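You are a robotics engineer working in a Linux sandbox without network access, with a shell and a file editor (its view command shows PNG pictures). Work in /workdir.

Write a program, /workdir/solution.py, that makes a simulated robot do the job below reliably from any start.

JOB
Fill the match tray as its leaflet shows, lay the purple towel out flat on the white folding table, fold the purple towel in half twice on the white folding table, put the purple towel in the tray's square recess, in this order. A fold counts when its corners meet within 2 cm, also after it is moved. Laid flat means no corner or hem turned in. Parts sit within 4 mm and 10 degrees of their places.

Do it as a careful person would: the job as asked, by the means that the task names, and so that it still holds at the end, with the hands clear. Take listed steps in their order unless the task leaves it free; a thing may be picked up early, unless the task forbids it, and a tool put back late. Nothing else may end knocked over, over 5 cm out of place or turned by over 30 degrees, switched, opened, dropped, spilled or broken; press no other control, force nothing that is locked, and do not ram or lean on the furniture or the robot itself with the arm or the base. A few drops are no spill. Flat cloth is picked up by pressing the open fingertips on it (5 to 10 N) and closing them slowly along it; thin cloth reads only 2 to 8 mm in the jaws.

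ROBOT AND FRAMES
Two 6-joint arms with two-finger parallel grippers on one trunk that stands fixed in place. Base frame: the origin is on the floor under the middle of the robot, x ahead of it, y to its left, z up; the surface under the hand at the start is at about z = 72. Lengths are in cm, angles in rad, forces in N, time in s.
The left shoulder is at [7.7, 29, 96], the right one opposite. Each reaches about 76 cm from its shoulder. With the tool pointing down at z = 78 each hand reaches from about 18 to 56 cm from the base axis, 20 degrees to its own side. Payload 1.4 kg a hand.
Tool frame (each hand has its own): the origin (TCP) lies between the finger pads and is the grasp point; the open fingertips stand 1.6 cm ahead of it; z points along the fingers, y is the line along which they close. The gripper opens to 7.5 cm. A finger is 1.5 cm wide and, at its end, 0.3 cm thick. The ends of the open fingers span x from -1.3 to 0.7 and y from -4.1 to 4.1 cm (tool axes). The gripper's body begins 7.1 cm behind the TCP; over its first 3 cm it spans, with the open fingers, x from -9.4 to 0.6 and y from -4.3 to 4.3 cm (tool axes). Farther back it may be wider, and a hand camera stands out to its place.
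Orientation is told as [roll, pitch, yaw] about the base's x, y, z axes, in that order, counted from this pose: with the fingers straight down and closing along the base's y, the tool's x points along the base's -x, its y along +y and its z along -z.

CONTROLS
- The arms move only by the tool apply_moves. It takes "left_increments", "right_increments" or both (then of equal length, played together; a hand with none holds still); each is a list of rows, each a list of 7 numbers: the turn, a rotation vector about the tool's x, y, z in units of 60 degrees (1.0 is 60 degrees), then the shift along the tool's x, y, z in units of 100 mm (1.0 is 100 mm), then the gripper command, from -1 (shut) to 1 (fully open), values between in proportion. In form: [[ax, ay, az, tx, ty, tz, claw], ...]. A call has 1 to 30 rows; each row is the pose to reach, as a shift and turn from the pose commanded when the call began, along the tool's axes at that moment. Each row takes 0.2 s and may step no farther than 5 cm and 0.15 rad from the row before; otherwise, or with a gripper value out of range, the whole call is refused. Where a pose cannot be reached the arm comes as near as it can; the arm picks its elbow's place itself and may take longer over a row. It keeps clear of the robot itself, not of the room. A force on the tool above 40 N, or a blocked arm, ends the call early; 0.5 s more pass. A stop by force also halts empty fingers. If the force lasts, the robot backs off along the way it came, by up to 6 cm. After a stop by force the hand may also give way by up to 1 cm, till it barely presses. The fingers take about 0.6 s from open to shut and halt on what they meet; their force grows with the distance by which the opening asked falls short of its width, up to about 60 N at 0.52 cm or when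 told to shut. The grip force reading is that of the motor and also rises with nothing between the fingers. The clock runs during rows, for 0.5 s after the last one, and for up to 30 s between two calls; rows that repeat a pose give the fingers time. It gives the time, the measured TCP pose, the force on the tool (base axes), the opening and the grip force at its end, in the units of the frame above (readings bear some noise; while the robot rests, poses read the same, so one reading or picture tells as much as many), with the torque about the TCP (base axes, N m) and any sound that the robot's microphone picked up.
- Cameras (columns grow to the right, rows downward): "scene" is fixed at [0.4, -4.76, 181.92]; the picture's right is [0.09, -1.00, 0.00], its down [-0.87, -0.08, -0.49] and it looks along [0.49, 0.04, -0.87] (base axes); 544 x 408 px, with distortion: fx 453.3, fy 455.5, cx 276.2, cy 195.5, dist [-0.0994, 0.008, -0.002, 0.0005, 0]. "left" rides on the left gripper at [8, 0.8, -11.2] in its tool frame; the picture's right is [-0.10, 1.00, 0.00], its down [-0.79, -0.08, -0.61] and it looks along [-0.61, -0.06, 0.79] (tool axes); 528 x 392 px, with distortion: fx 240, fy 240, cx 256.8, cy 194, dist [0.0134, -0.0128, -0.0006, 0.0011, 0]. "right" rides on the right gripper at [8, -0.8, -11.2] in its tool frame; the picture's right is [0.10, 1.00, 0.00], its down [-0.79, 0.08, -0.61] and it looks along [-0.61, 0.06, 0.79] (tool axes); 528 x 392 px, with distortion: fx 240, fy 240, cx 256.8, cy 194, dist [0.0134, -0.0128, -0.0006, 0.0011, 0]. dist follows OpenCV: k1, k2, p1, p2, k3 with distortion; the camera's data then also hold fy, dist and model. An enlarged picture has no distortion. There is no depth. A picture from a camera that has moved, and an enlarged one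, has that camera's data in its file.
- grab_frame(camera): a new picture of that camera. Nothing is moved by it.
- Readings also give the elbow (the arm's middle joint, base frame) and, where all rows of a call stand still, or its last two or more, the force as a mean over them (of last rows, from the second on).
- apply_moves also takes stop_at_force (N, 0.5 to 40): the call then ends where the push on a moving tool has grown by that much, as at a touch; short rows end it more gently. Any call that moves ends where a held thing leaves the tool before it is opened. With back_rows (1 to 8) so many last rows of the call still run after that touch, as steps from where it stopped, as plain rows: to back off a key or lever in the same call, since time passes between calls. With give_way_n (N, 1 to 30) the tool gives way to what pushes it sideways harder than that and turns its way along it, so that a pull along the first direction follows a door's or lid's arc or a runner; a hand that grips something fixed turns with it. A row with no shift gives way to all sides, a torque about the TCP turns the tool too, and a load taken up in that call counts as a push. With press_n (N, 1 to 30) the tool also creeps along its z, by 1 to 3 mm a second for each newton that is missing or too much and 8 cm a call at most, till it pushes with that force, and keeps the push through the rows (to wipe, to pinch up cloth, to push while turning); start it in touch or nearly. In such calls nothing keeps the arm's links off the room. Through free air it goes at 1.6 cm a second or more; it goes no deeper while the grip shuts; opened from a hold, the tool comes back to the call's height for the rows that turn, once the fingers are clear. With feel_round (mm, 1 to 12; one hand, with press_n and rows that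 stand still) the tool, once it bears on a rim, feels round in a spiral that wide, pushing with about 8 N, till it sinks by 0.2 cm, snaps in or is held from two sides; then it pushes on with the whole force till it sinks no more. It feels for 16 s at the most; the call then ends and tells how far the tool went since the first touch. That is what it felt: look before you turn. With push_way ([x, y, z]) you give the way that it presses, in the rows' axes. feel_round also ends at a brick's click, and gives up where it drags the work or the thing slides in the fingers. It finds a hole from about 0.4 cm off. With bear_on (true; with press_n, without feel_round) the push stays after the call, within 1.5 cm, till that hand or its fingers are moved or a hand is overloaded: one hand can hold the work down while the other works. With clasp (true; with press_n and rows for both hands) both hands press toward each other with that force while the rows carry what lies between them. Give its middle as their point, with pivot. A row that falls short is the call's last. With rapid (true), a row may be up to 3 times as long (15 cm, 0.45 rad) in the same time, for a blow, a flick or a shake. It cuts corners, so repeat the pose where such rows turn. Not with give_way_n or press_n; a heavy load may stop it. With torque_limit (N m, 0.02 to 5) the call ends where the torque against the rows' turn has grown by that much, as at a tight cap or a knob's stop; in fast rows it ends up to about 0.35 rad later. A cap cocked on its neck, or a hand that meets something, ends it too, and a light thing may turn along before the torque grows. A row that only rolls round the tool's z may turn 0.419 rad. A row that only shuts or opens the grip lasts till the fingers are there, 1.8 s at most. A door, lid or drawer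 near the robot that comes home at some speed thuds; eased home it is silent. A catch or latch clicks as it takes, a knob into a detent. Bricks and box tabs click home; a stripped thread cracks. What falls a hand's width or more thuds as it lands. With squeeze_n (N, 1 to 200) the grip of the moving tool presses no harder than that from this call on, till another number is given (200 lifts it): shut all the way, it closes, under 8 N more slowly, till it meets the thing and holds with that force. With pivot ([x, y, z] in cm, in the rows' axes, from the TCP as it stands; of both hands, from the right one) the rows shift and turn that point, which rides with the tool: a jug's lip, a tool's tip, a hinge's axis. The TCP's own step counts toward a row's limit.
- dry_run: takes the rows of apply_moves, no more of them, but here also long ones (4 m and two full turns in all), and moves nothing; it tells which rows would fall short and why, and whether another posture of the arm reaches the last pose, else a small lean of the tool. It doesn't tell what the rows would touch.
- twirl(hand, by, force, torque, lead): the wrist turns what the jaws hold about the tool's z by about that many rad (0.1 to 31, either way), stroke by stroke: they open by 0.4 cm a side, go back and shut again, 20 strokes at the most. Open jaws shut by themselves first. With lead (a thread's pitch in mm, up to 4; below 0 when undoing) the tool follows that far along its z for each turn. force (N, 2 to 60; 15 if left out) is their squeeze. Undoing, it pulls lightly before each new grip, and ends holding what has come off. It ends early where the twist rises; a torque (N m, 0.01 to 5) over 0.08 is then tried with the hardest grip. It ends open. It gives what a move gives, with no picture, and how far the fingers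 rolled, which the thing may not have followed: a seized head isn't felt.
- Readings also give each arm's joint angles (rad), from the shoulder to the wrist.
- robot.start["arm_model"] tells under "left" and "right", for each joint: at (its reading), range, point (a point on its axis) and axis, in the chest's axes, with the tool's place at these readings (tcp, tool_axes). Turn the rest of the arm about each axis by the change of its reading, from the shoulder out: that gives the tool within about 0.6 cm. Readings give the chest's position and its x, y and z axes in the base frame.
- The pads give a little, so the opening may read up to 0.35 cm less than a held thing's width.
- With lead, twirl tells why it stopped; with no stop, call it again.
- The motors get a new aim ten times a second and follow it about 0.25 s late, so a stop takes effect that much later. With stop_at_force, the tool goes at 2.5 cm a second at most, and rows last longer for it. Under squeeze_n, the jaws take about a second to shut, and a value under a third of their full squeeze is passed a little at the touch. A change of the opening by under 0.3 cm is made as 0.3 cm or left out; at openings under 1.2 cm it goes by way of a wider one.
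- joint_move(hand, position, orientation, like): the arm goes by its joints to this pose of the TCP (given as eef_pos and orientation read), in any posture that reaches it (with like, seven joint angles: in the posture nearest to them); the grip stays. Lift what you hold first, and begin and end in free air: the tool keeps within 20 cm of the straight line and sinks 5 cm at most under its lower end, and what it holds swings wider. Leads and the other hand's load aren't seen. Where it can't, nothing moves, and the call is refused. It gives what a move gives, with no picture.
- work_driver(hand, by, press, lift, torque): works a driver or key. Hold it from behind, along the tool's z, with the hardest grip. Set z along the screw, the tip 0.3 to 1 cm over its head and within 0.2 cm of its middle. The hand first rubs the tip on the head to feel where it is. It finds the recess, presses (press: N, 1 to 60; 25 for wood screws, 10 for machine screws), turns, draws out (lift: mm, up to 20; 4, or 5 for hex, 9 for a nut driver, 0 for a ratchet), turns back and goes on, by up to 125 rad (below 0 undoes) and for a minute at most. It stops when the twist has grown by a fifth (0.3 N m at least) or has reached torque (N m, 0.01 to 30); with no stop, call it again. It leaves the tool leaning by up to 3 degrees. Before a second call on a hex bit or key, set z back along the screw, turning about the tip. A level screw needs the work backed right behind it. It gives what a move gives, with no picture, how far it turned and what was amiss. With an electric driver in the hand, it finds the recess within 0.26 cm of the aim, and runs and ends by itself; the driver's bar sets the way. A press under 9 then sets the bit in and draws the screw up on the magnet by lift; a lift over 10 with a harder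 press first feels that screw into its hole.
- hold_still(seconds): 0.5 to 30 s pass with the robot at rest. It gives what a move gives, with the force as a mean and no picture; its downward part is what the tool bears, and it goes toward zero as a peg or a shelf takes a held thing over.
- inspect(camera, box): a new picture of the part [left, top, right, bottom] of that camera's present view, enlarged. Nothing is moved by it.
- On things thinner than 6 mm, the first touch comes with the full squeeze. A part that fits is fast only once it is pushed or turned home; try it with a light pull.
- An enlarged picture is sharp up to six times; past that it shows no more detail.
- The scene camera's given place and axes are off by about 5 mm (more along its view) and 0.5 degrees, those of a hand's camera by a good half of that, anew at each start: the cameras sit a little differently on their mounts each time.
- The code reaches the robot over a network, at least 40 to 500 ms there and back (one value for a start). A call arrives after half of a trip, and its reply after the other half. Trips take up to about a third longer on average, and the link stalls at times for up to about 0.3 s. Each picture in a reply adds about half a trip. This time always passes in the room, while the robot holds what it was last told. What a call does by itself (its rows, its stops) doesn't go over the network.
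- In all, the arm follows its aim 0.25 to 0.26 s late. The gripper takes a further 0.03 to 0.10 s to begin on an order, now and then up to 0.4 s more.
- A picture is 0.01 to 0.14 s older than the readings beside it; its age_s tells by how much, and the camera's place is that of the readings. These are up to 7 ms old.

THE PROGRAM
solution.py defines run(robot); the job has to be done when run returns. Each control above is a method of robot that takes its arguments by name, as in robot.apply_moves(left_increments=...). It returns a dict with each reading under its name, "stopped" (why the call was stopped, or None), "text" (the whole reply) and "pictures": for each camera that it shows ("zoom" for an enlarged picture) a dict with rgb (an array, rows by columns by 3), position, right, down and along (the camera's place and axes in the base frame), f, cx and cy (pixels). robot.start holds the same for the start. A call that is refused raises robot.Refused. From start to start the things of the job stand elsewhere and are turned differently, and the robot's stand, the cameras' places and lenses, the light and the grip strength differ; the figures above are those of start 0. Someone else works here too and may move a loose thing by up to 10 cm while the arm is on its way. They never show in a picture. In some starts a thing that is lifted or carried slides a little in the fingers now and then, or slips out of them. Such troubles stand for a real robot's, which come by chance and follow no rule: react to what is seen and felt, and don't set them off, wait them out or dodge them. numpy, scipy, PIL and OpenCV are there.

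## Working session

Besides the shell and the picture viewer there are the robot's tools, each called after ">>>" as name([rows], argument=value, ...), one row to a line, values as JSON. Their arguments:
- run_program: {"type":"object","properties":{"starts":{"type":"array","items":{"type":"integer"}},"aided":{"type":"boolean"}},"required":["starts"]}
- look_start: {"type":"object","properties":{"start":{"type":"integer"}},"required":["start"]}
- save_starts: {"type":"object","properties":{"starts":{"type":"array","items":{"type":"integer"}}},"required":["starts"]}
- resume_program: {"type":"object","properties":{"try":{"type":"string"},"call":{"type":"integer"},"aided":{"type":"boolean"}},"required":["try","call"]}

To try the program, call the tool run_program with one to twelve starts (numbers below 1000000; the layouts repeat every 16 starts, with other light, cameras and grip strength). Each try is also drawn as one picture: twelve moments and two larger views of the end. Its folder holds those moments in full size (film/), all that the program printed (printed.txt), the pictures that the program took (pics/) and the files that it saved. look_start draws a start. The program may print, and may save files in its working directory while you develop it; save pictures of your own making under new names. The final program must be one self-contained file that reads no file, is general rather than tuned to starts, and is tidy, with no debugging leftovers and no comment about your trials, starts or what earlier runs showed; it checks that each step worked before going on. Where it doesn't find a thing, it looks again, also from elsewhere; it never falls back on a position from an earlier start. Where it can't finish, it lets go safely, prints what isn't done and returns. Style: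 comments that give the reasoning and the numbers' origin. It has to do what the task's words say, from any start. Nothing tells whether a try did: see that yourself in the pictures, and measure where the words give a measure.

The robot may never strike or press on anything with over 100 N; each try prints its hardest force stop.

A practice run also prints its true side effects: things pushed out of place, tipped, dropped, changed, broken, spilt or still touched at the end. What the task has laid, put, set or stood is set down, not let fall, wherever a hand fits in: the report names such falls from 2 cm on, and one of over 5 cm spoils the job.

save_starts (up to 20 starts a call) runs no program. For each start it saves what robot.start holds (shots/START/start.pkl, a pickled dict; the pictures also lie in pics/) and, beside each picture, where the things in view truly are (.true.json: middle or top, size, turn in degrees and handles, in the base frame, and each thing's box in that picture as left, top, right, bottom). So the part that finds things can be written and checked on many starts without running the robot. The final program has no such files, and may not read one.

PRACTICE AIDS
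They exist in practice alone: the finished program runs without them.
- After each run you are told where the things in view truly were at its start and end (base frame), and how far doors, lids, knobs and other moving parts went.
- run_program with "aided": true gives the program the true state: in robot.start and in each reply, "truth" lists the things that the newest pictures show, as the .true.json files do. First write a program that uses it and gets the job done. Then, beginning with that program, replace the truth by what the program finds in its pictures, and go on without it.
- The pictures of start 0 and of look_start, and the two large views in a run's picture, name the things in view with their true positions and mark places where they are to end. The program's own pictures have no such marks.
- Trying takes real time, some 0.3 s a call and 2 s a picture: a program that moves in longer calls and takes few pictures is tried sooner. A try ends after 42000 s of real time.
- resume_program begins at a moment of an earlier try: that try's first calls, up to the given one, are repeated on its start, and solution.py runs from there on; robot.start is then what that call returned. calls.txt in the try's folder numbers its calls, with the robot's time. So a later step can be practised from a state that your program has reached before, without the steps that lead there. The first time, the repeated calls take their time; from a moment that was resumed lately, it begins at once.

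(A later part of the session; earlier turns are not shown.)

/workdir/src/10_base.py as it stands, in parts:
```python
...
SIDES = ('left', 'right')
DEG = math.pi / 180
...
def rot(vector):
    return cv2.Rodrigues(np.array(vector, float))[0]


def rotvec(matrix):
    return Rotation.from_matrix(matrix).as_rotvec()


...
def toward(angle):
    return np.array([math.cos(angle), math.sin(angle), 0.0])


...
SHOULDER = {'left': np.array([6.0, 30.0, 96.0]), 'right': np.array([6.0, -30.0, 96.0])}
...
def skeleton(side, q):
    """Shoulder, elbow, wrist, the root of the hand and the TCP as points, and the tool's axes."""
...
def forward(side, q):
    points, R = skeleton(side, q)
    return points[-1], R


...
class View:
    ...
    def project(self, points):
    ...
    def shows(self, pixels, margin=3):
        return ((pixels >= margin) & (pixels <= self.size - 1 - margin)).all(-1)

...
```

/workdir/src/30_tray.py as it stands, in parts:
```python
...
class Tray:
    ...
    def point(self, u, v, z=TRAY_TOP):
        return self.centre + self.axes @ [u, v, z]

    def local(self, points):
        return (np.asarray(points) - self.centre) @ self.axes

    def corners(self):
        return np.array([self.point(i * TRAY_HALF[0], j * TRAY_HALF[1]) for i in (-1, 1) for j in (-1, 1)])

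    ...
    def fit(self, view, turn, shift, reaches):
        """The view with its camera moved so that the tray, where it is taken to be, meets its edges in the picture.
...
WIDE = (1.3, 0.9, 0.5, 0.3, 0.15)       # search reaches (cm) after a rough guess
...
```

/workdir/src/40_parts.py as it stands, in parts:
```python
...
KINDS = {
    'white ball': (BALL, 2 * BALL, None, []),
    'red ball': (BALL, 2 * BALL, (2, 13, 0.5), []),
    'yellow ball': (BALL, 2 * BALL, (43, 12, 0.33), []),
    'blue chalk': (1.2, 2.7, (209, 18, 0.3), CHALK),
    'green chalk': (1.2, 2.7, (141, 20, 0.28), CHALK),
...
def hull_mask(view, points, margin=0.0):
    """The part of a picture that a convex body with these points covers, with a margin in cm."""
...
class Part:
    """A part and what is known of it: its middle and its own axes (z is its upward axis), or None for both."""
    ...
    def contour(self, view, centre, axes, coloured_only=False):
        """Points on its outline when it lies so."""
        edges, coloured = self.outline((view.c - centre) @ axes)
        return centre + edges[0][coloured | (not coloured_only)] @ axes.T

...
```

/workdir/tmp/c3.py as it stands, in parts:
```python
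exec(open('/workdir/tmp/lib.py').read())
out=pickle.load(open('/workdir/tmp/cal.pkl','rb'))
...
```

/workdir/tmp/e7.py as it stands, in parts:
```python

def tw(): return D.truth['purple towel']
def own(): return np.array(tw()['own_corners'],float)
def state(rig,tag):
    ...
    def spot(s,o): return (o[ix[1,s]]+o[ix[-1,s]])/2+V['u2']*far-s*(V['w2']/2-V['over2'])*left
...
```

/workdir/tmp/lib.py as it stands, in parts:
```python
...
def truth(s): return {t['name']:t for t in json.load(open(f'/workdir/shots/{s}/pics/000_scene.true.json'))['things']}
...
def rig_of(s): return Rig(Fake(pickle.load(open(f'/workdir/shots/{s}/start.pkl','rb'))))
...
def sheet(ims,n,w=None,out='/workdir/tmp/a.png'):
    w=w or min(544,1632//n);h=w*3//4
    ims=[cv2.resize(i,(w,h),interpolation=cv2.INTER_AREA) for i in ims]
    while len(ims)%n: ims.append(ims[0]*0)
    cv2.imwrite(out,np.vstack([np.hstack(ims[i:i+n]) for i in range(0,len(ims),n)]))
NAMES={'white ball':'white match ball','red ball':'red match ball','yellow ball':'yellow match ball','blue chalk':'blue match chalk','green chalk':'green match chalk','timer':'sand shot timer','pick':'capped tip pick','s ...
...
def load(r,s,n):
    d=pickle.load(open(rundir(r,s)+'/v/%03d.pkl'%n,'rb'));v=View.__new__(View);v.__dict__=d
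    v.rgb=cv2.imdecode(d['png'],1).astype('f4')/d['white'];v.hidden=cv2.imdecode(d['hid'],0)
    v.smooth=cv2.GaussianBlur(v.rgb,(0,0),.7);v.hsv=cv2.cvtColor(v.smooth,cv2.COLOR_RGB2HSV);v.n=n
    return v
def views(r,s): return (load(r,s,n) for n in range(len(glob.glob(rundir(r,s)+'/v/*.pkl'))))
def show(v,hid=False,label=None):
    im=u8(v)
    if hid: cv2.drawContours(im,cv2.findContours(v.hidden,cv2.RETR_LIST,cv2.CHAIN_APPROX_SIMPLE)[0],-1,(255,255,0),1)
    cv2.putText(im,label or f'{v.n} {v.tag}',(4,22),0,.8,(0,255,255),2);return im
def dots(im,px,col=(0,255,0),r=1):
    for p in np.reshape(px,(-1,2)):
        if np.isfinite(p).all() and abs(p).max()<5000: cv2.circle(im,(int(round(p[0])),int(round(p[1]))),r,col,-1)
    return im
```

View /workdir/tmp/a.png

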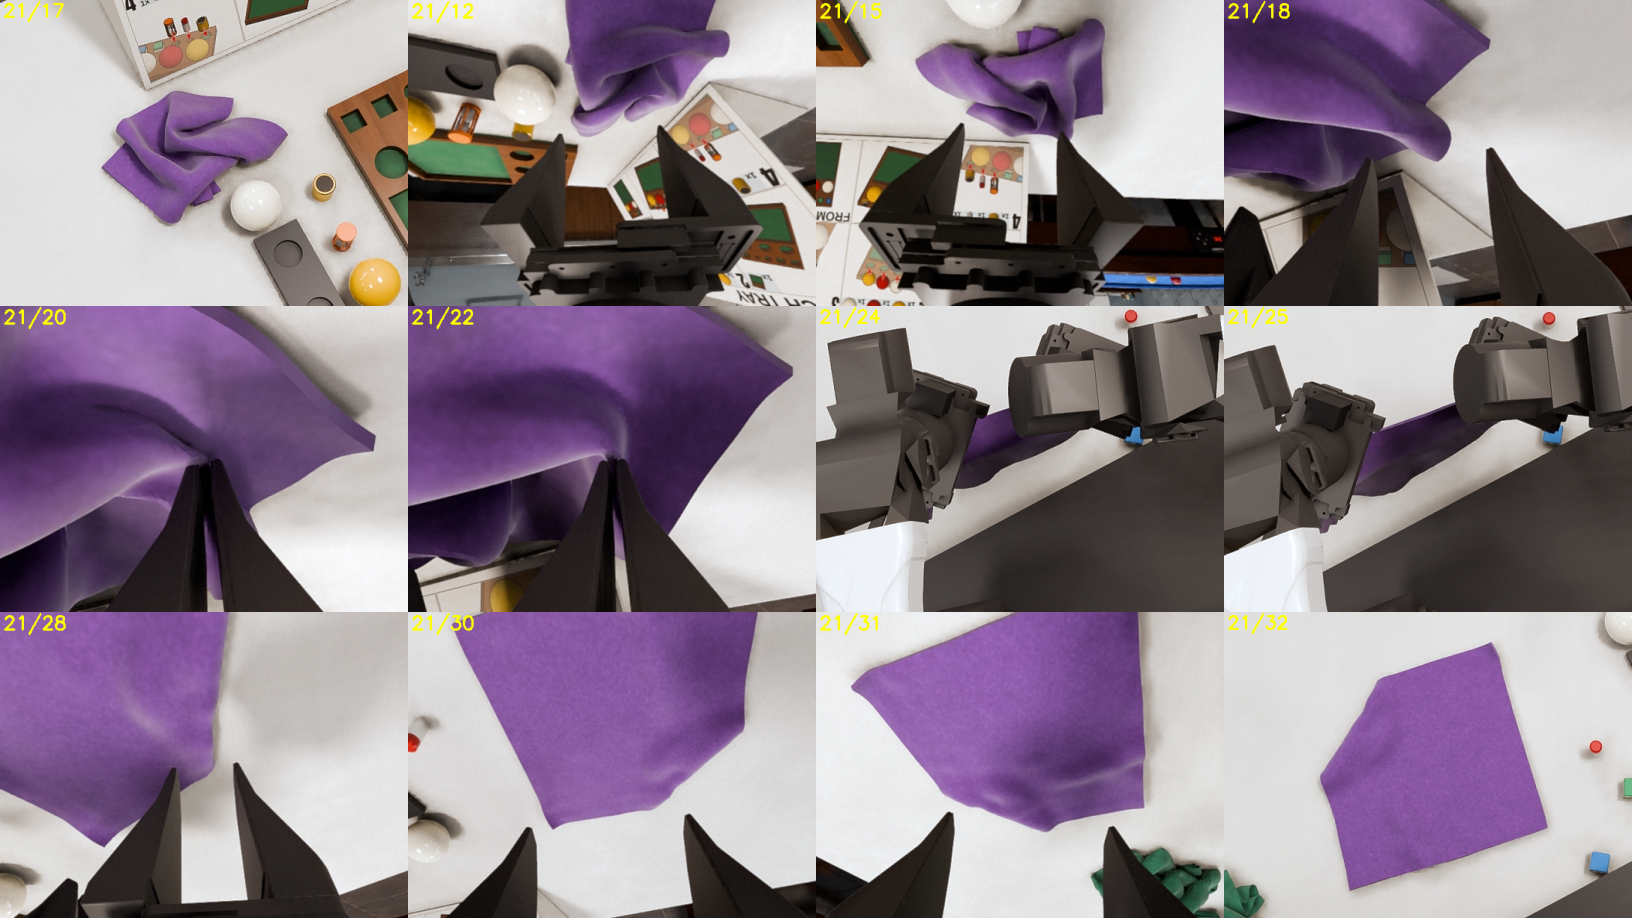

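```bash
cd /workdir; cat > tmp/oc.py <<'E'
exec(open('/workdir/tmp/lib.py').read())
ims=[]
for r,s,n in eval(sys.argv[1]):
    v=load(r,s,n);im=show(v,label=f'{s}/{n} {v.tag}')
    t=v.truth['purple towel']
    for i,c in enumerate(t['own_corners']):
        p=v.project(np.array(c));dots(im,p,(0,255,0),3)
        if abs(p).max()<2000: cv2.putText(im,str(i+1),(int(p[0])+5,int(p[1])),0,.8,(0,0,255),2)
    ims.append(im)
sheet(ims,int(sys.argv[2]))
E
python3 - <<'E'
exec(open('/workdir/tmp/lib.py').read())
for s in 0,3,4,7,9,11,12,14,5: print(s,[(v.n,v.cam[0]) for v in views(10,s) if v.tag=='heap'])
E
python3 tmp/oc.py "[(10,21,17),(10,21,12),(10,21,15),(10,21,18),(10,21,20),(10,21,22),(10,21,32),(10,28,17),(10,28,18)]" 3
```

```text
0 [(196, 'l'), (197, 'l'), (198, 'l'), (199, 'r'), (200, 'r'), (201, 'r'), (202, 's')]
3 [(191, 'l'), (192, 'l'), (193, 'l'), (194, 'r'), (195, 'r'), (196, 'r'), (197, 's')]
4 [(11, 'l'), (12, 'l'), (13, 'l'), (14, 'r'), (15, 'r'), (16, 'r'), (17, 's')]
7 [(21, 'l'), (22, 'l'), (23, 'l'), (24, 'r'), (25, 'r'), (26, 'r'), (27, 's')]
9 [(162, 'l'), (163, 'l'), (164, 'l'), (165, 'r'), (166, 'r'), (167, 'r'), (168, 's')]
11 [(19, 'l'), (20, 'l'), (21, 'l'), (22, 'r'), (23, 'r'), (24, 'r'), (25, 's')]
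12 [(11, 'l'), (12, 'l'), (13, 'l'), (14, 'r'), (15, 'r'), (16, 'r'), (17, 's')]
14 [(155, 'l'), (156, 'l'), (157, 'l'), (158, 'r'), (159, 'r'), (160, 'r'), (161, 's')]
5 [(11, 'l'), (12, 'l'), (13, 'l'), (14, 'r'), (15, 'r'), (16, 'r'), (17, 's')]
```

View /workdir/tmp/a.png

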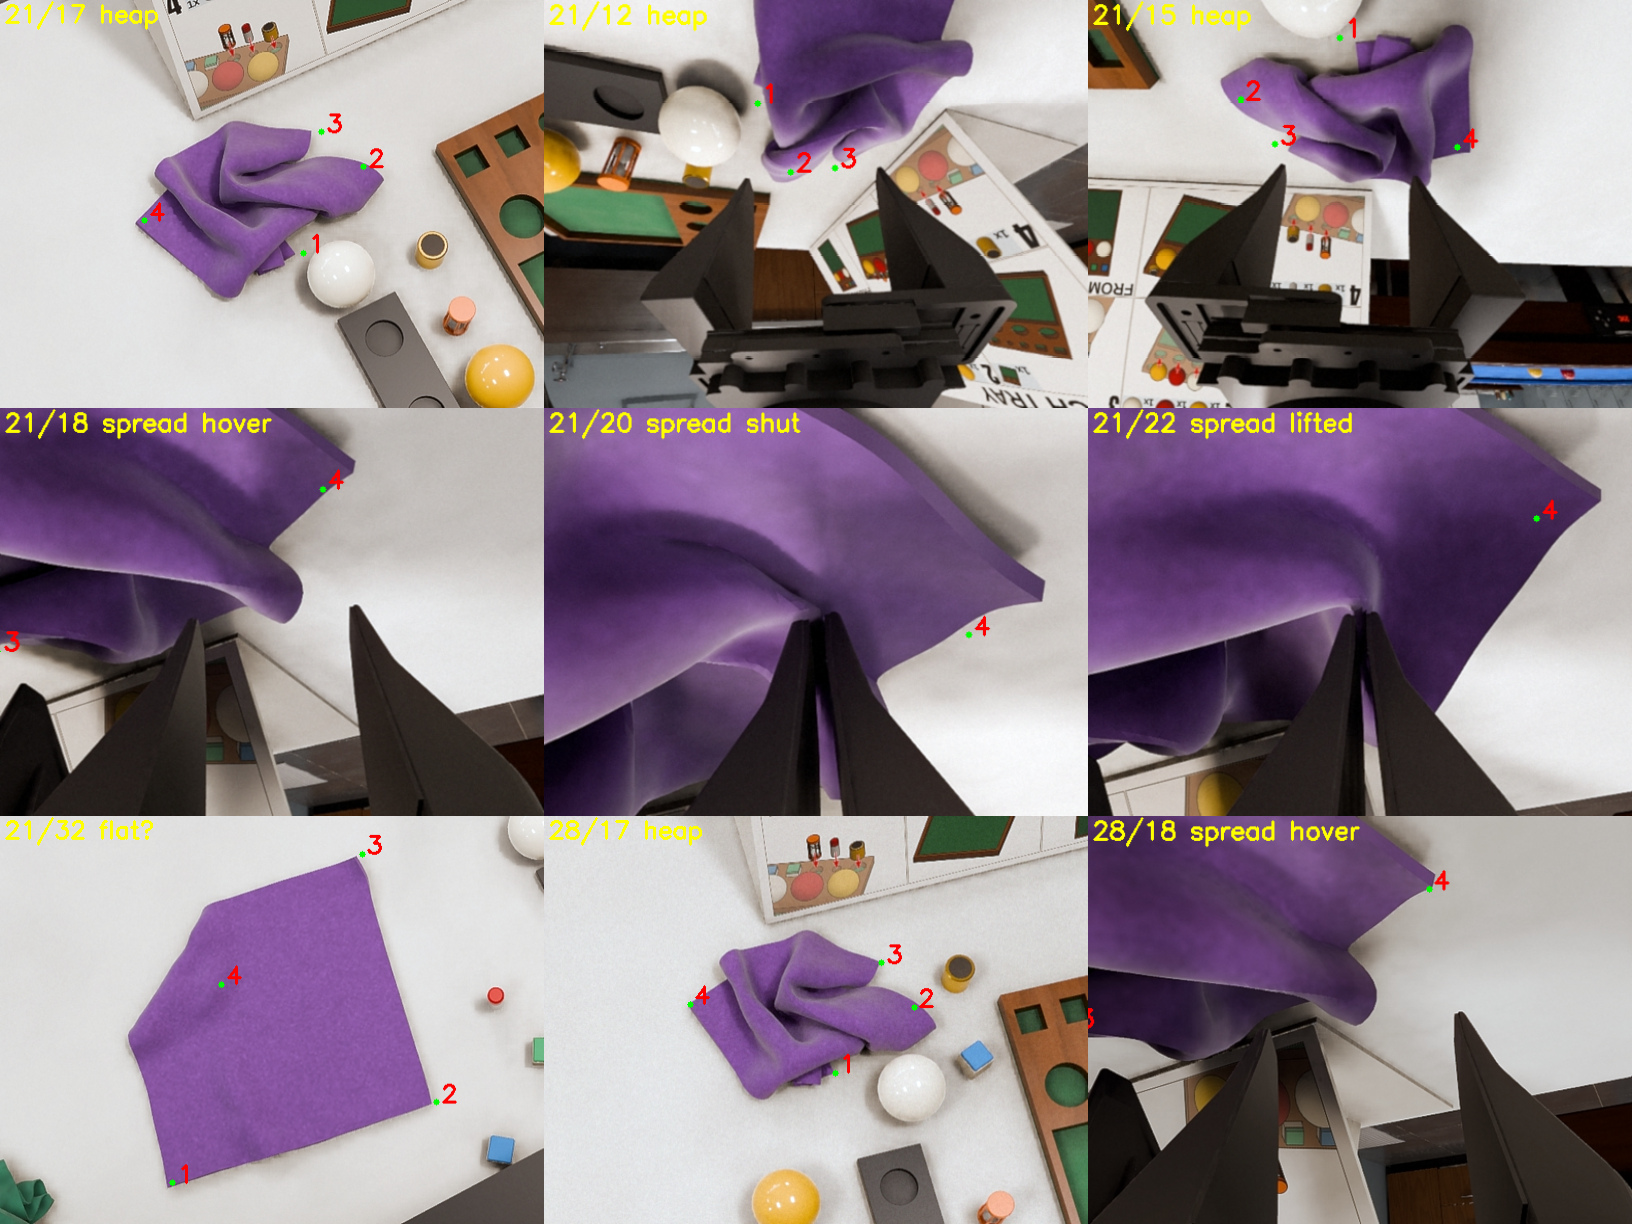

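```bash
cd /workdir
cat > tmp/c4.py <<'E'
exec(open('/workdir/tmp/lib.py').read())
out={}
for s in 0,3,9,14:
    S=[]
    for v in views(10,s):
        if v.cam=='scene' or v.tag in('fingertips',): continue
        T=v.truth.get('wooden match tray')
        tr=Tray(*T['centre'][:2],(T['yaw']+90)*DEG)
        if v.shows(v.project(tr.EDGES[0]@tr.axes.T+tr.centre)).mean()<.5: continue
        for n in KINDS:
            t=v.truth.get(NAMES[n])
            if t: v.hidden|=hull_mask(v,Part(n).contour(v,np.array(t['centre']),np.eye(3)),.5)
        rough=Tray.spot(v,tr) if v.tag=='calibrate' else tr
        if not rough: continue
        f,q=rough.fit(v,.08,2.,WIDE)
        if q>.6: S.append((v.cam,v.arms[v.cam]['read'],tr.point(*rough.local(f.c)),tr.axes@rough.axes.T@f.R,q,v.n,v.tag))
    out[s]=S;print(s,len(S),[(x[0][0],x[5]) for x in S])
pickle.dump(out,open('/workdir/tmp/cal2.pkl','wb'))
E
time python3 tmp/c4.py
```

```text
0 52 [('l', 4), ('l', 5), ('l', 6), ('r', 8), ('r', 9), ('r', 10), ('r', 15), ('r', 20), ('r', 33), ('r', 62), ('r', 67), ('r', 74), ('r', 76), ('l', 81), ('l', 83), ('l', 84), ('r', 88), ('r', 89), ('l', 94), ('l', 97), ('r', 101), ('r', 102), ('l', 107), ('l', 110), ('r', 114), ('r', 115), ('l', 120), ('l', 123), ('r', 127), ('r', 128), ('l', 133), ('l', 136), ('r', 140), ('r', 141), ('l', 146), ('l', 149), ('r', 153), ('r', 154), ('l', 159), ('l', 162), ('r', 166), ('r', 167), ('l', 172), ('l', 175), ('r', 179), ('r', 180), ('l', 185), ('l', 187), ('l', 188), ('r', 192), ('r', 193), ('l', 197)]
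3 74 [('l', 4), ('l', 5), ('l', 6), ('r', 8), ('r', 9), ('r', 10), ('r', 15), ('r', 19), ('r', 23), ('r', 56), ('r', 57), ('l', 66), ('l', 68), ('l', 70), ('r', 73), ('l', 74), ('r', 75), ('l', 76), ('l', 80), ('l', 82), ('l', 84), ('r', 87), ('l', 88), ('r', 89), ('l', 90), ('l', 94), ('l', 96), ('l', 98), ('r', 101), ('l', 102), ('r', 103), ('l', 104), ('l', 108), ('l', 110), ('l', 112), ('r', 115), ('l', 116), ('r', 117), ('l', 118), ('l', 122), ('l', 124), ('l', 126), ('r', 129), ('l', 130), ('r', 131), ('l', 132), ('l', 136), ('l', 138), ('l', 140), ('r', 143), ('l', 144), ('r', 145), ('l', 146), ('l', 150), ('l', 152), ('l', 154), ('r', 157), ('l', 158), ('r', 159), ('l', 160), ('l', 164), ('l', 166), ('l', 168), ('r', 171), ('l', 172), ('r', 173), ('l', 174), ('l', 178), ('l', 180), ('l', 182), ('r', 185), ('l', 186), ('r', 187), ('l', 188)]
9 60 [('l', 4), ('l', 5), ('l', 6), ('r', 8), ('r', 9), ('r', 10), ('r', 15), ('r', 20), ('r', 32), ('r', 34), ('r', 39), ('r', 45), ('r', 50), ('r', 52), ('r', 54), ('l', 60), ('l', 62), ('l', 63), ('r', 64), ('l', 69), ('l', 71), ('l', 72), ('l', 74), ('r', 76), ('r', 77), ('l', 84), ('l', 86), ('l', 87), ('l', 89), ('r', 91), ('r', 92), ('l', 99), ('l', 101), ('l', 102), ('l', 104), ('r', 106), ('r', 107), ('l', 114), ('l', 116), ('l', 117), ('l', 119), ('r', 121), ('r', 122), ('l', 127), ('l', 129), ('l', 130), ('l', 132), ('r', 134), ('r', 135), ('l', 140), ('l', 142), ('l', 143), ('r', 144), ('l', 149), ('l', 151), ('l', 152), ('l', 154), ('r', 156), ('r', 157), ('l', 163)]
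14 21 [('l', 4), ('l', 7), ('r', 9), ('r', 10), ('r', 11), ('l', 66), ('l', 69), ('l', 79), ('l', 85), ('l', 88), ('l', 98), ('l', 104), ('l', 107), ('r', 111), ('l', 117), ('l', 123), ('l', 126), ('l', 136), ('l', 142), ('l', 145), ('l', 156)]
real	0m24.680s
user	0m22.593s
sys	0m1.164s
```

```bash
cd /workdir; cat > tmp/c5.py <<'E'
exec(open('/workdir/tmp/lib.py').read())
out=pickle.load(open('/workdir/tmp/cal2.pkl','rb'))
def fk(side,read,x):
    q=read+x[:6];pts,R=skeleton(side,q);o=toward(q[0])
    lever=[((pts[3]+pts[2])/2-pts[i])@o/40 for i in(0,1,2)]
    q=q+np.r_[0,x[12:15]*lever,0,0]+x[21:27]*(read-[0,.6,1.3,1,0,0])
    p,R=forward(side,q)
    return SHOULDER[side]+rot(x[15:18])@(p-SHOULDER[side])+x[18:21],rot(x[15:18])@R
def fit(side,S,eye0,ax0,mode):
    sp=np.array([.03]*6+[.3]*3+[.005]*3+[mode[0]]*3+[mode[1]]*3+[mode[2]]*3+[mode[3]]*6)
    def f(x):
        eye,ax=eye0+x[6:9],rot(x[9:12])@ax0;e=[x/sp]
        for _,read,c,Rc,*k in S:
            p,R=fk(side,read,x);seen=Rc@ax.T;e+=[(c-seen@eye-p)/.12,rotvec(seen@R.T)/.0045]
        return np.concatenate(e)
    return least_squares(f,np.zeros(27),x_scale=sp,loss='soft_l1',f_scale=3,max_nfev=15)
e=1e-5
for s,A in out.items():
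    rg=rig_of(s%16) 
    for side in SIDES:
        S=[]
        for x in A:
            if x[0]==side and all(abs(x[1]-y[1]).max()>.05 for y in S): S.append(x)
        a=rg.arms[side]
        rs=[fit(side,S,a.eye,a.eye_axes,m) for m in((e,e,e,e),(.03,e,e,e),(e,.01,e,e),(e,e,.5,e),(e,e,e,.02))]
        print(s,side[0],len(S),*['%5.1f'%(2*k.cost) for k in rs],rs[0].x[:6]/DEG,'sag',rs[1].x[12:15]/DEG,'tilt',rs[2].x[15:18]/DEG,'base',rs[3].x[18:21],'gain%',rs[4].x[21:]*100)
E
time python3 tmp/c5.py
```

```text
0 l 7 186.4 178.1 180.2 175.5 169.5 [-0.27 -1.08  1.19 -0.68  0.61 -2.03] sag [0.95 1.09 1.06] tilt [-0.86 -0.42 -0.03] base [-0.47  0.25 -0.59] gain% [-0.84  1.22 -0.18 -1.07 -1.03 -0.46]
0 r 11 135.5 107.0 125.4  48.1  90.2 [ 1.13  2.13 -2.82  3.42 -1.89 -1.48] sag [-1.73 -1.71  0.44] tilt [-0.68 -0.8   0.1 ] base [ 1.11  0.39 -0.03] gain% [-1.63 -0.99  0.99 -0.16 -0.62 -0.3 ]
3 l 8  67.1  58.8  60.0  46.3  54.1 [ 0.17 -0.15  0.74 -0.06  0.34  0.27] sag [0.73 0.86 0.68] tilt [-0.09 -0.71  0.02] base [0.06 0.56 0.49] gain% [ 0.56  0.67 -0.35 -1.15  0.09 -0.18]
3 r 10  89.7  87.6  89.4  89.5  79.9 [-0.02 -0.33 -0.03  0.39 -0.16  0.42] sag [-0.15 -1.74  0.74] tilt [-0.08 -0.15 -0.  ] base [-0.06  0.04  0.07] gain% [ 0.22  0.59  0.19 -1.76 -0.2  -0.12]
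9 l 8 211.4 200.3 202.5 150.8 166.1 [ 0.51 -1.11  1.54 -1.35  0.27 -4.48] sag [0.99 1.41 1.67] tilt [-0.15 -0.8   0.05] base [-1.02  0.62 -0.5 ] gain% [ 2.25  0.95 -0.72 -2.14  0.4   0.5 ]
9 r 12 164.7 159.1 164.2 141.2 141.7 [ 0.37 -0.76  1.33 -1.48  0.05 -3.62] sag [ 0.65 -0.97  0.91] tilt [0.14 0.03 0.04] base [-0.42  0.32  0.54] gain% [ 0.67  0.51 -0.83 -2.42 -0.61 -0.01]
14 l 5 256.2 229.0 235.9 246.1 181.6 [-1.31 -1.09  2.67 -4.86 -1.99 -0.76] sag [2.76 1.45 0.21] tilt [-1.84 -1.34 -0.13] base [-0.39 -0.48 -0.99] gain% [-1.14  4.17  0.35  0.08  5.38  1.24]
14 r 4  30.9  25.2  30.8  19.5  21.4 [ 0.26  1.16 -0.49  1.14 -2.3   3.64] sag [-1.34 -0.33  0.  ] tilt [ 0.11 -0.    0.03] base [ 0.82  0.06 -0.14] gain% [-1.04 -0.97  0.95  0.65  0.99  0.01]
real	0m14.768s
user	0m14.148s
sys	0m0.117s
```

```bash
cd /workdir; python3 - <<'E'
exec(open('/workdir/tmp/lib.py').read())
for s in range(16):
    st=pickle.load(open(f'shots/{s}/start.pkl','rb'));rg=rig_of(s)
    T=truth(s)['wooden match tray']
    print(s,st['chest position'],np.array(st['chest axes'])[0],[(np.array(st[k+'_joint angles'])[[0,1,3,4,5,6]]-rg.arms[k].read).round(3).tolist() for k in SIDES][1],st['arm_model']['right']['joints'][0]['point'] if 'joints' in st['arm_model']['right'] else '',T['centre'],T['yaw'])
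print(st.keys()); print(str(st['arm_model']['right'])[:900])
E
grep -E "adjust|fit q" runs/010_start14/dev.txt | head -12 | cut -c1-260;  grep -E "adjust" runs/010_start{0,3,9}/dev.txt | cut -c1-290
```

```text
0 [-0.02, 0.02, 96.01] [1. 0. 0.] [-0.001, 0.001, -0.001, 0.0, 1.547, 0.001]  [39.5, -29.9, 72.9] -90.0
1 [-0.0, 0.02, 96.0] [1. 0. 0.] [-0.001, -0.001, 0.001, -0.001, 1.546, 0.001]  [39.5, -34.9, 72.9] -90.0
2 [-0.0, 0.01, 95.99] [ 1. -0.  0.] [-0.001, 0.0, -0.0, 0.0, 1.553, 0.001]  [59.7, 3.2, 72.9] -45.0
3 [-0.01, 0.0, 96.0] [1. 0. 0.] [-0.0, 0.001, -0.001, 0.001, 1.548, -0.0]  [34.5, -19.9, 72.9] -90.0
4 [-0.0, 0.0, 96.01] [1. 0. 0.] [0.001, -0.0, -0.001, 0.0, 1.548, 0.001]  [39.5, -29.9, 72.9] -90.0
5 [-0.01, 0.0, 96.0] [1. 0. 0.] [-0.0, -0.0, -0.0, 0.001, 1.546, -0.0]  [34.5, -34.9, 72.9] -90.0
6 [-0.01, -0.02, 96.0] [1. 0. 0.] [-0.0, 0.0, -0.001, 0.0, 1.548, -0.0]  [39.5, -29.9, 72.9] -90.0
7 [0.02, 0.01, 95.97] [1. 0. 0.] [0.001, 0.0, -0.001, 0.001, 1.549, 0.001]  [34.5, -34.9, 72.9] -90.0
8 [-0.0, -0.0, 95.97] [1. 0. 0.] [-0.0, -0.002, 0.001, -0.001, 1.544, -0.0]  [34.5, -34.9, 72.9] -90.0
9 [0.02, -0.02, 96.01] [1. 0. 0.] [-0.0, 0.0, -0.001, 0.001, 1.549, -0.0]  [39.5, -29.9, 72.9] -90.0
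10 [0.0, -0.0, 96.0] [1. 0. 0.] [0.0, 0.0, 0.001, 0.0, 1.549, -0.001]  [39.5, -29.9, 72.9] -90.0
11 [-0.01, 0.01, 96.01] [1. 0. 0.] [-0.001, 0.0, -0.0, 0.0, 1.568, -0.002]  [34.5, -19.9, 72.9] -90.0
12 [-0.02, 0.0, 96.01] [1. 0. 0.] [0.0, -0.001, -0.001, -0.002, 1.547, 0.0]  [34.5, -39.9, 72.9] -90.0
13 [-0.01, 0.0, 96.02] [1. 0. 0.] [-0.0, -0.001, 0.0, 0.0, 1.551, -0.0]  [39.5, -29.9, 72.9] -90.0
14 [0.02, -0.01, 96.01] [1. 0. 0.] [-0.0, -0.001, -0.0, -0.001, 1.588, 0.001]  [39.5, -29.9, 72.9] -90.0
15 [0.01, 0.01, 96.0] [1. 0. 0.] [0.0, 0.001, -0.002, 0.001, 1.546, -0.001]  [39.5, -34.9, 72.9] -90.0
dict_keys(['stopped', 'text', 'time', 'left_eef_pos', 'left_orientation', 'left_ft_force', 'left_wrist_torque', 'left_finger_gap', 'left_gripper_force', 'left_joint angles', 'left_elbow', 'right_eef_pos', 'right_orientation', 'right_ft_force', 'right_wrist_torque', 'right_finger_gap', 'right_gripper_force', 'right_joint angles', 'right_elbow', 'chest position', 'chest axes', 'pictures', 'arm_model'])
{'at': [0.35064, 0.34016, 0.0, 1.59296, 1.1966, 1.55858, 0.34802], 'range': [[-2.58309, 3.01942], [-1.53589, 2.05949], [0.0, 0.0], [0.03491, 3.05433], [-1.53589, 1.53589], [0.03491, 3.10669], [-2.05949, 2.05949]], 'point': [[6.0, -30.0, -4.09], [7.88, -29.31, 0.0], [7.88, -29.31, 0.0], [16.15, -26.28, 24.89], [39.66, -17.68, 21.81], [43.46, -16.3, 14.46], [39.77, -17.6, 10.88]], 'axis': [[0.0, 0.0, 1.0], [-0.3435, 0.9392, 0.0], [0.0, 0.0, 0.0], [-0.3435, 0.9392, 0.0], [-0.3435, 0.9392, 0.0], [-0.9391, -0.3435, -0.0118], [0.0069, 0.0155, -0.9999]], 'slides': [False, False, False, False, False, False, False], 'tcp': [35.46, -17.41, -2.25], 'tool_axes': [[-1.0, -0.0027, -0.0069], [-0.0028, 0.9999, 0.0155], [0.0069, 0.0155, -0.9999]]}
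[   4.8   16 p3] fit q 0.989 dc [ 1.74 -0.8   0.17] dR [0.29 0.89 0.42]
[  14.2   37 p5] fit q 1.0 dc [-1.34  4.77 -0.46] dR [-4.4  -2.24 -4.31]
[  16.5   44 p6] fit q 0.094 dc [ -2.1    1.12 -11.16] dR [-14.43  -3.77   3.87]
[  18.6   49 p7] fit q 0.867 dc [-7.75  4.99  0.35] dR [-3.29 -4.76  6.79]
[  22.2   60 p8] fit q 0.948 dc [-1.2   1.9  -1.05] dR [-3.36 -1.09  0.29]
[  40.5  101 p10] fit q 0.996 dc [ 0.91  1.42 -0.16] dR [-2.65  1.54 -0.65]
[  42.6  105 p11] fit q 0.994 dc [ 1.78  0.23 -0.24] dR [-0.7   1.82  0.31]
[  45.6  112 p12] fit q 1.0 dc [ 0.36  1.52 -0.63] dR [-2.12  0.07 -1.04]
[  45.6  113 p12] adjust tray [ 38.84 -31.95   0.  ] -3.48 (array([-2.19,  1.3 , -2.  , -3.53, -1.85,  1.83]), array([  7.78,   0.94, -10.69])) (array([-2.99,  0.3 , -0.21,  1.79, -2.34,  4.01]), array([  7.74,  -0.62, -10.64]))
[  45.6  113 p12] fit q 0.3 dc [ 0.67 -0.5  -0.1 ] dR [ 0.45 -0.25 -2.55]
[  88.8  235 p20] fit q 1.0 dc [-0.01  0.03 -0.03] dR [-0.15  0.27 -0.02]
[  93.4  253 p21] fit q 0.991 dc [ 0.13 -0.02 -0.08] dR [-0.21  0.18 -0.22]
runs/010_start0/dev.txt:[  52.3  130 p11] adjust tray [ 38.56 -30.84   0.  ] -1.2 (array([-1.43, -0.22,  0.35, -0.82,  0.65, -2.  ]), array([  8.03,   0.89, -11.34])) (array([-0.46,  0.61, -0.35,  2.68, -1.91, -1.88]), array([  7.62,  -0.69, -11.05]))
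runs/010_start3/dev.txt:[  45.3  116 p11] adjust tray [ 34.54 -20.04   0.  ] -0.023 (array([0.26, 0.01, 0.29, 0.23, 0.1 , 0.23]), array([  8.04,   0.78, -11.5 ])) (array([-0.28, -0.25, -0.09,  0.33, -0.02,  0.17]), array([  8.16,  -0.85, -11.54]))
runs/010_start9/dev.txt:[  48.0  134 p11] adjust tray [ 39.93 -30.34   0.  ] -0.427 (array([-0.01, -0.18,  0.55, -1.15,  0.4 , -4.45]), array([  7.97,   0.86, -11.  ])) (array([-0.42, -0.32, -0.05, -0.75,  0.06, -3.68]), array([  8.15,  -0.79, -11.43]))
```

```bash
cd /workdir; cat > tmp/c6.py <<'E'
exec(open('/workdir/tmp/lib.py').read())
out=pickle.load(open('/workdir/tmp/cal2.pkl','rb'))
def fk(side,read,x):
    p,R=forward(side,read+x[:6])
    return p+x[18:21]+R@x[21:24],rot(x[15:18])@R@rot(x[12:15])
def fit(side,S,eye0,ax0,mode):
    sp=np.array([mode[0]]*6+[.3]*3+[.005]*3+[mode[1]]*3+[mode[2]]*3+[mode[3]]*3+[mode[4]]*3)
    def f(x):
        eye,ax=eye0+x[6:9],rot(x[9:12])@ax0;e=[x/sp]
        for _,read,c,Rc,*k in S:
            p,R=fk(side,read,x);seen=Rc@ax.T;e+=[(c-seen@eye-p)/.12,rotvec(seen@R.T)/.0045]
        return np.concatenate(e)
    return least_squares(f,np.zeros(24),x_scale=sp,loss='soft_l1',f_scale=3,max_nfev=15)
e=1e-5
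for s,A in out.items():
    rg=rig_of(s%16) 
    for side in SIDES:
        S=[]
        for x in A:
            if x[0]==side and x[4]>.9 and all(abs(x[1]-y[1]).max()>.05 for y in S): S.append(x)
        a=rg.arms[side]
        rs=[fit(side,S,a.eye,a.eye_axes,m) for m in((.03,e,e,e,e),(.03,.04,e,e,e),(.03,e,.04,e,e),(.03,e,e,.5,e),(.03,e,e,e,.5),(e,.04,e,.5,e),(e,.04,.04,.5,.5),(.03,.04,.04,.5,.5))]
        x=rs[3].x
        print(s,side[0],len(S),*['%5.1f'%(2*k.cost) for k in rs],x[:6]/DEG,x[18:21],'tcp err',np.array([fk(side,k[1],x)[0]-forward(side,k[1])[0] for k in S]).mean(0),'hand',rs[1].x[12:15]/DEG)
E
time python3 tmp/c6.py
```

```text
0 l 4 105.4  85.6  77.6  89.1 105.3  81.6  71.8  55.3 [-0.08 -0.11  1.61 -1.79  0.22 -1.86] [-0.71  0.59  0.13] tcp err [-0.82  0.53 -0.46] hand [-1.24 -1.78 -1.58]
0 r 6  65.5  63.5  36.3  22.9  62.2 258.7  43.4  16.1 [ 0.57  0.19  0.77  1.87 -2.03 -1.96] [1.11 0.42 0.17] tcp err [-0.08 -0.   -0.29] hand [ 0.38  0.14 -0.77]
3 l 6  26.6  26.2  21.2  20.4  24.2  25.6  18.6  11.7 [-0.02  0.36  0.17 -0.13  0.23  0.01] [0.15 0.42 0.42] tcp err [0.16 0.49 0.07] hand [ 0.14 -0.17  0.08]
3 r 8  22.3  19.6  20.0  21.9  20.6  20.5  17.9  16.2 [-0.16 -0.21  0.04  0.15  0.09  0.26] [-0.06 -0.02  0.14] tcp err [-0.1  -0.09  0.24] hand [ 0.46 -0.23  0.34]
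9 l 4  84.9  76.8  67.8  48.2  81.4  59.5  41.1  28.8 [ 0.7  -0.37  0.76 -1.57 -0.03 -4.23] [-1.04  0.73 -0.48] tcp err [-0.7   0.69 -0.44] hand [-0.79 -0.94 -2.11]
9 r 12 164.7 162.7 139.5 141.2 161.7 239.6 138.4 117.3 [-0.06  0.02  0.91 -1.97  0.01 -4.03] [-0.42  0.32  0.54] tcp err [-0.08  0.09  0.15] hand [ 0.02  0.04 -2.02]
14 l 4 228.7 182.5 160.3 219.5 225.5 332.9 285.6 149.8 [-1.08 -1.31  2.08 -4.03 -1.91 -0.26] [-0.54 -0.39 -0.91] tcp err [-1.07 -1.95 -0.54] hand [-1.87 -2.38 -0.75]
14 r 3  28.2  26.1  25.0  17.6  23.5  95.7  35.4  11.3 [ 0.29 -0.02  0.88  1.11 -2.33  3.73] [ 0.85  0.1  -0.08] tcp err [ 0.04 -0.24 -0.42] hand [ 0.36 -0.02  1.69]
real	0m10.046s
user	0m9.948s
sys	0m0.083s
```

```bash
cd /workdir; cat > tmp/c7.py <<'E'
exec(open('/workdir/tmp/lib.py').read())
out=pickle.load(open('/workdir/tmp/cal2.pkl','rb'))
def fit(side,S,eye0,ax0,al,q0):
    sp=np.array([.03]*6+[.3]*3+[.005]*3+[.4]*3)
    def fk(read,x):
        p,R=forward(side,read+x[:6]);p0=forward(side,read)[0]
        return p0+al*(p-p0-(forward(side,q0+x[:6])[0]-forward(side,q0)[0]))+x[12:15],R
    def f(x):
        eye,ax=eye0+x[6:9],rot(x[9:12])@ax0;e=[x/sp]
        for _,read,c,Rc,*k in S:
            p,R=fk(read,x);seen=Rc@ax.T;e+=[(c-seen@eye-p)/.12,rotvec(seen@R.T)/.0045]
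        return np.concatenate(e)
    return least_squares(f,np.zeros(15),x_scale=sp,loss='soft_l1',f_scale=3,max_nfev=15)
for s,A in out.items():
    rg=rig_of(s%16) 
    for side in SIDES:
        S=[]
        for x in A:
            if x[0]==side and x[4]>.9 and all(abs(x[1]-y[1]).max()>.05 for y in S): S.append(x)
        a=rg.arms[side]
        rs=[fit(side,S,a.eye,a.eye_axes,al,a.read) for al in(0,.5,1)]
        print(s,side[0],len(S),*['%5.1f'%(2*k.cost) for k in rs],*[(k.x[:6]/DEG,k.x[12:15]) for k in rs[::2]])
        if s in(9,14):
            for k,r in zip(S,rs[2].fun[15:].reshape(-1,6)): print('     ',k[5],k[6],round(k[4],2),k[1],k[2],r)
E
time python3 tmp/c7.py | sed 's/array//g'
```

```text
0 l 4  81.4  90.4  89.2 (([ 1.58, -0.24, -0.24, -0.24, -0.43, -0.53]), ([-0.74,  0.6 , -0.36])) (([-0.12,  0.21,  2.03, -2.62,  0.2 , -1.92]), ([-0.42,  0.4 , -0.39]))
0 r 6  33.4  21.4  17.8 (([ 0.02,  0.94,  0.94,  0.94, -2.05, -2.5 ]), ([-0.13,  0.08, -0.11])) (([ 0.44,  0.1 ,  1.34,  1.4 , -2.04, -2.08]), ([ 0.15, -0.35, -0.02]))
3 l 6  22.9  21.5  20.2 (([0.34, 0.13, 0.13, 0.13, 0.25, 0.33]), ([0.18, 0.46, 0.11])) (([-0.02,  0.46,  0.64, -0.68,  0.22, -0.01]), ([0.23, 0.46, 0.21]))
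3 r 8  21.5  21.9  22.3 (([-0.66, -0.01, -0.01, -0.01,  0.06, -0.21]), ([-0.09, -0.1 ,  0.22])) (([-0.17, -0.17,  0.13,  0.01,  0.08,  0.25]), ([-0.06, -0.08,  0.22]))
9 l 4  52.0  45.8  45.8 (([ 2.28, -0.38, -0.38, -0.38, -0.63, -2.91]), ([-0.58,  0.72, -0.3 ])) (([ 0.66, -0.3 ,  0.18, -1.16, -0.05, -4.29]), ([-0.52,  0.41, -0.6 ]))
      4 calibrate 0.97 [-1.04  0.68  1.26  0.58  0.01 -0.02] [25.88 -5.52 95.19] [-0.55 -0.46 -0.12  2.79 -0.79  0.22]
      5 calibrate 0.96 [-1.05 -0.1   2.16  0.3   0.02 -0.02] [17.13  9.13 97.89] [-0.05  0.71  0.58  2.35  0.11 -0.9 ]
      63 search 0.99 [-0.63  0.08  1.91  1.08 -0.    0.05] [ 19.97  20.72 102.78] [ 0.68  0.49 -1.28 -3.13 -1.35  0.36]
      163 heap 1.02 [-0.5   1.13  0.61  1.02 -0.23  0.61] [48.98 12.86 91.14] [-0.44 -0.44  0.32 -1.13  0.15  2.12]
9 r 12 150.9 143.9 139.4 (([ 0.56, -0.34, -0.34, -0.34,  0.1 , -3.46]), ([-0.07,  0.3 ,  0.03])) (([-0.09,  0.07,  1.01, -2.12,  0.  , -4.07]), ([0.03, 0.34, 0.13]))
      8 calibrate 1.0 [ 0.02  0.53  1.45  1.16 -0.    0.02] [ 33.68 -30.71 101.88] [ 1.11 -0.51  0.08 -0.38 -1.36 -0.53]
      9 calibrate 1.0 [ 0.02 -0.07  2.28  0.51 -0.01  0.03] [ 22.88 -30.75  96.02] [-0.28 -0.39 -0.84  1.   -0.19 -0.02]
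      10 calibrate 1.0 [ 0.26  0.21  1.96  0.82 -0.39  1.19] [ 30.33 -14.68  96.03] [ 0.7  -0.41 -0.52 -0.3  -0.59 -0.45]
      15 update_tray 1.0 [ 0.17  0.55  1.66  0.71  0.02 -0.03] [ 35.42 -26.6   93.53] [ 0.31 -0.1  -0.94 -0.15  0.27  0.13]
      20 update_tray 0.99 [-0.01  0.58  1.61  0.86  0.22 -0.97] [ 41.35 -39.82  93.52] [-0.01  0.35 -0.49 -0.69  0.39 -0.36]
      32 close_look 0.98 [ 0.47  0.46  2.05  0.44 -0.16  0.69] [ 25.64 -13.29  88.22] [ 1.77 -0.72 -0.72 -1.18  0.02 -0.22]
      34 update_tray 0.98 [ 0.07  0.91  1.02  1.21  0.26 -1.42] [ 54.14 -37.1   93.73] [-0.89 -0.59 -0.22  1.77 -0.11  0.15]
      39 update_tray 1.0 [ 0.09  0.93  1.    1.28 -0.49  1.73] [ 52.35 -16.78  91.27] [ 0.83  2.36  0.74  1.59 -0.27  1.38]
      50 update_tray 0.93 [-0.14  0.97  0.94  1.34  0.57 -1.67] [ 54.09 -44.16  90.08] [-0.32  0.78 -0.31 -0.12 -0.04 -0.23]
      64 close_look 0.93 [-0.53  0.34  2.17  0.39  0.01  0.04] [ 22.73 -41.63  91.12] [-5.39 -1.81 10.05  3.    5.83  0.2 ]
      76 search 0.92 [ 0.03  0.03  1.98  1.05 -0.01  0.09] [ 21.73 -29.68 103.74] [-0.26  0.44 -0.28  0.11 -0.94  0.53]
      77 search 0.93 [ 0.02  0.61  1.23  1.23 -0.    0.09] [ 36.56 -29.65 103.4 ] [ 0.01  1.19  0.65 -0.19 -1.1   0.26]
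14 l 4 288.7 256.4 231.6 (([ 2.37, -1.26, -1.26, -1.26, -2.7 ,  2.53]), ([-1.38, -0.89, -1.06])) (([-0.96, -1.3 , -0.38, -1.81, -1.82, -0.17]), ([-0.38, -1.41, -0.94]))
      4 calibrate 1.0 [-1.04  0.75  1.13  0.62  0.01 -0.01] [27.63 -7.73 95.09] [ 0.07  1.68  6.58  1.51 -3.24  2.46]
      7 calibrate 0.95 [-1.22  0.99  0.73  0.9   0.35 -0.53] [ 18.06 -16.13  93.84] [-0.38  1.02 -1.    3.43  0.1   2.  ]
      88 search 0.93 [-0.6   0.12  1.87  1.13  0.04 -0.06] [ 20.11  19.92 102.16] [-1.49 -0.41  0.43 -6.84 -2.02  1.73]
      156 heap 0.96 [-0.44  1.09  0.72  0.94 -0.25  0.5 ] [50.98 12.82 88.61] [ 1.53 -6.26 -7.16 -2.22  0.92 -7.84]
14 r 3  29.5  21.0  17.6 (([-0.14,  0.63,  0.63,  0.63, -2.35,  3.33]), ([-0.02, -0.46, -0.25])) (([ 0.33, -0.27,  1.02,  1.23, -2.32,  3.78]), ([ 0.44, -0.43, -0.28]))
      9 calibrate 1.0 [-0.    0.56  1.41  1.17  0.    0.01] [ 35.31 -29.56 101.3 ] [ 0.31  0.8   0.04 -0.38 -0.72  0.86]
      10 calibrate 0.99 [ 0.   -0.03  2.24  0.52 -0.01  0.02] [ 24.86 -29.56  95.59] [-0.34 -0.5  -0.36  0.66  0.44 -0.52]
      11 calibrate 1.0 [ 0.23  0.24  1.92  0.82 -0.39  1.18] [ 33.91 -15.31  94.86] [ 0.34 -0.6   0.11 -0.23  0.27 -0.48]
real	0m5.725s
user	0m5.627s
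sys	0m0.097s
```

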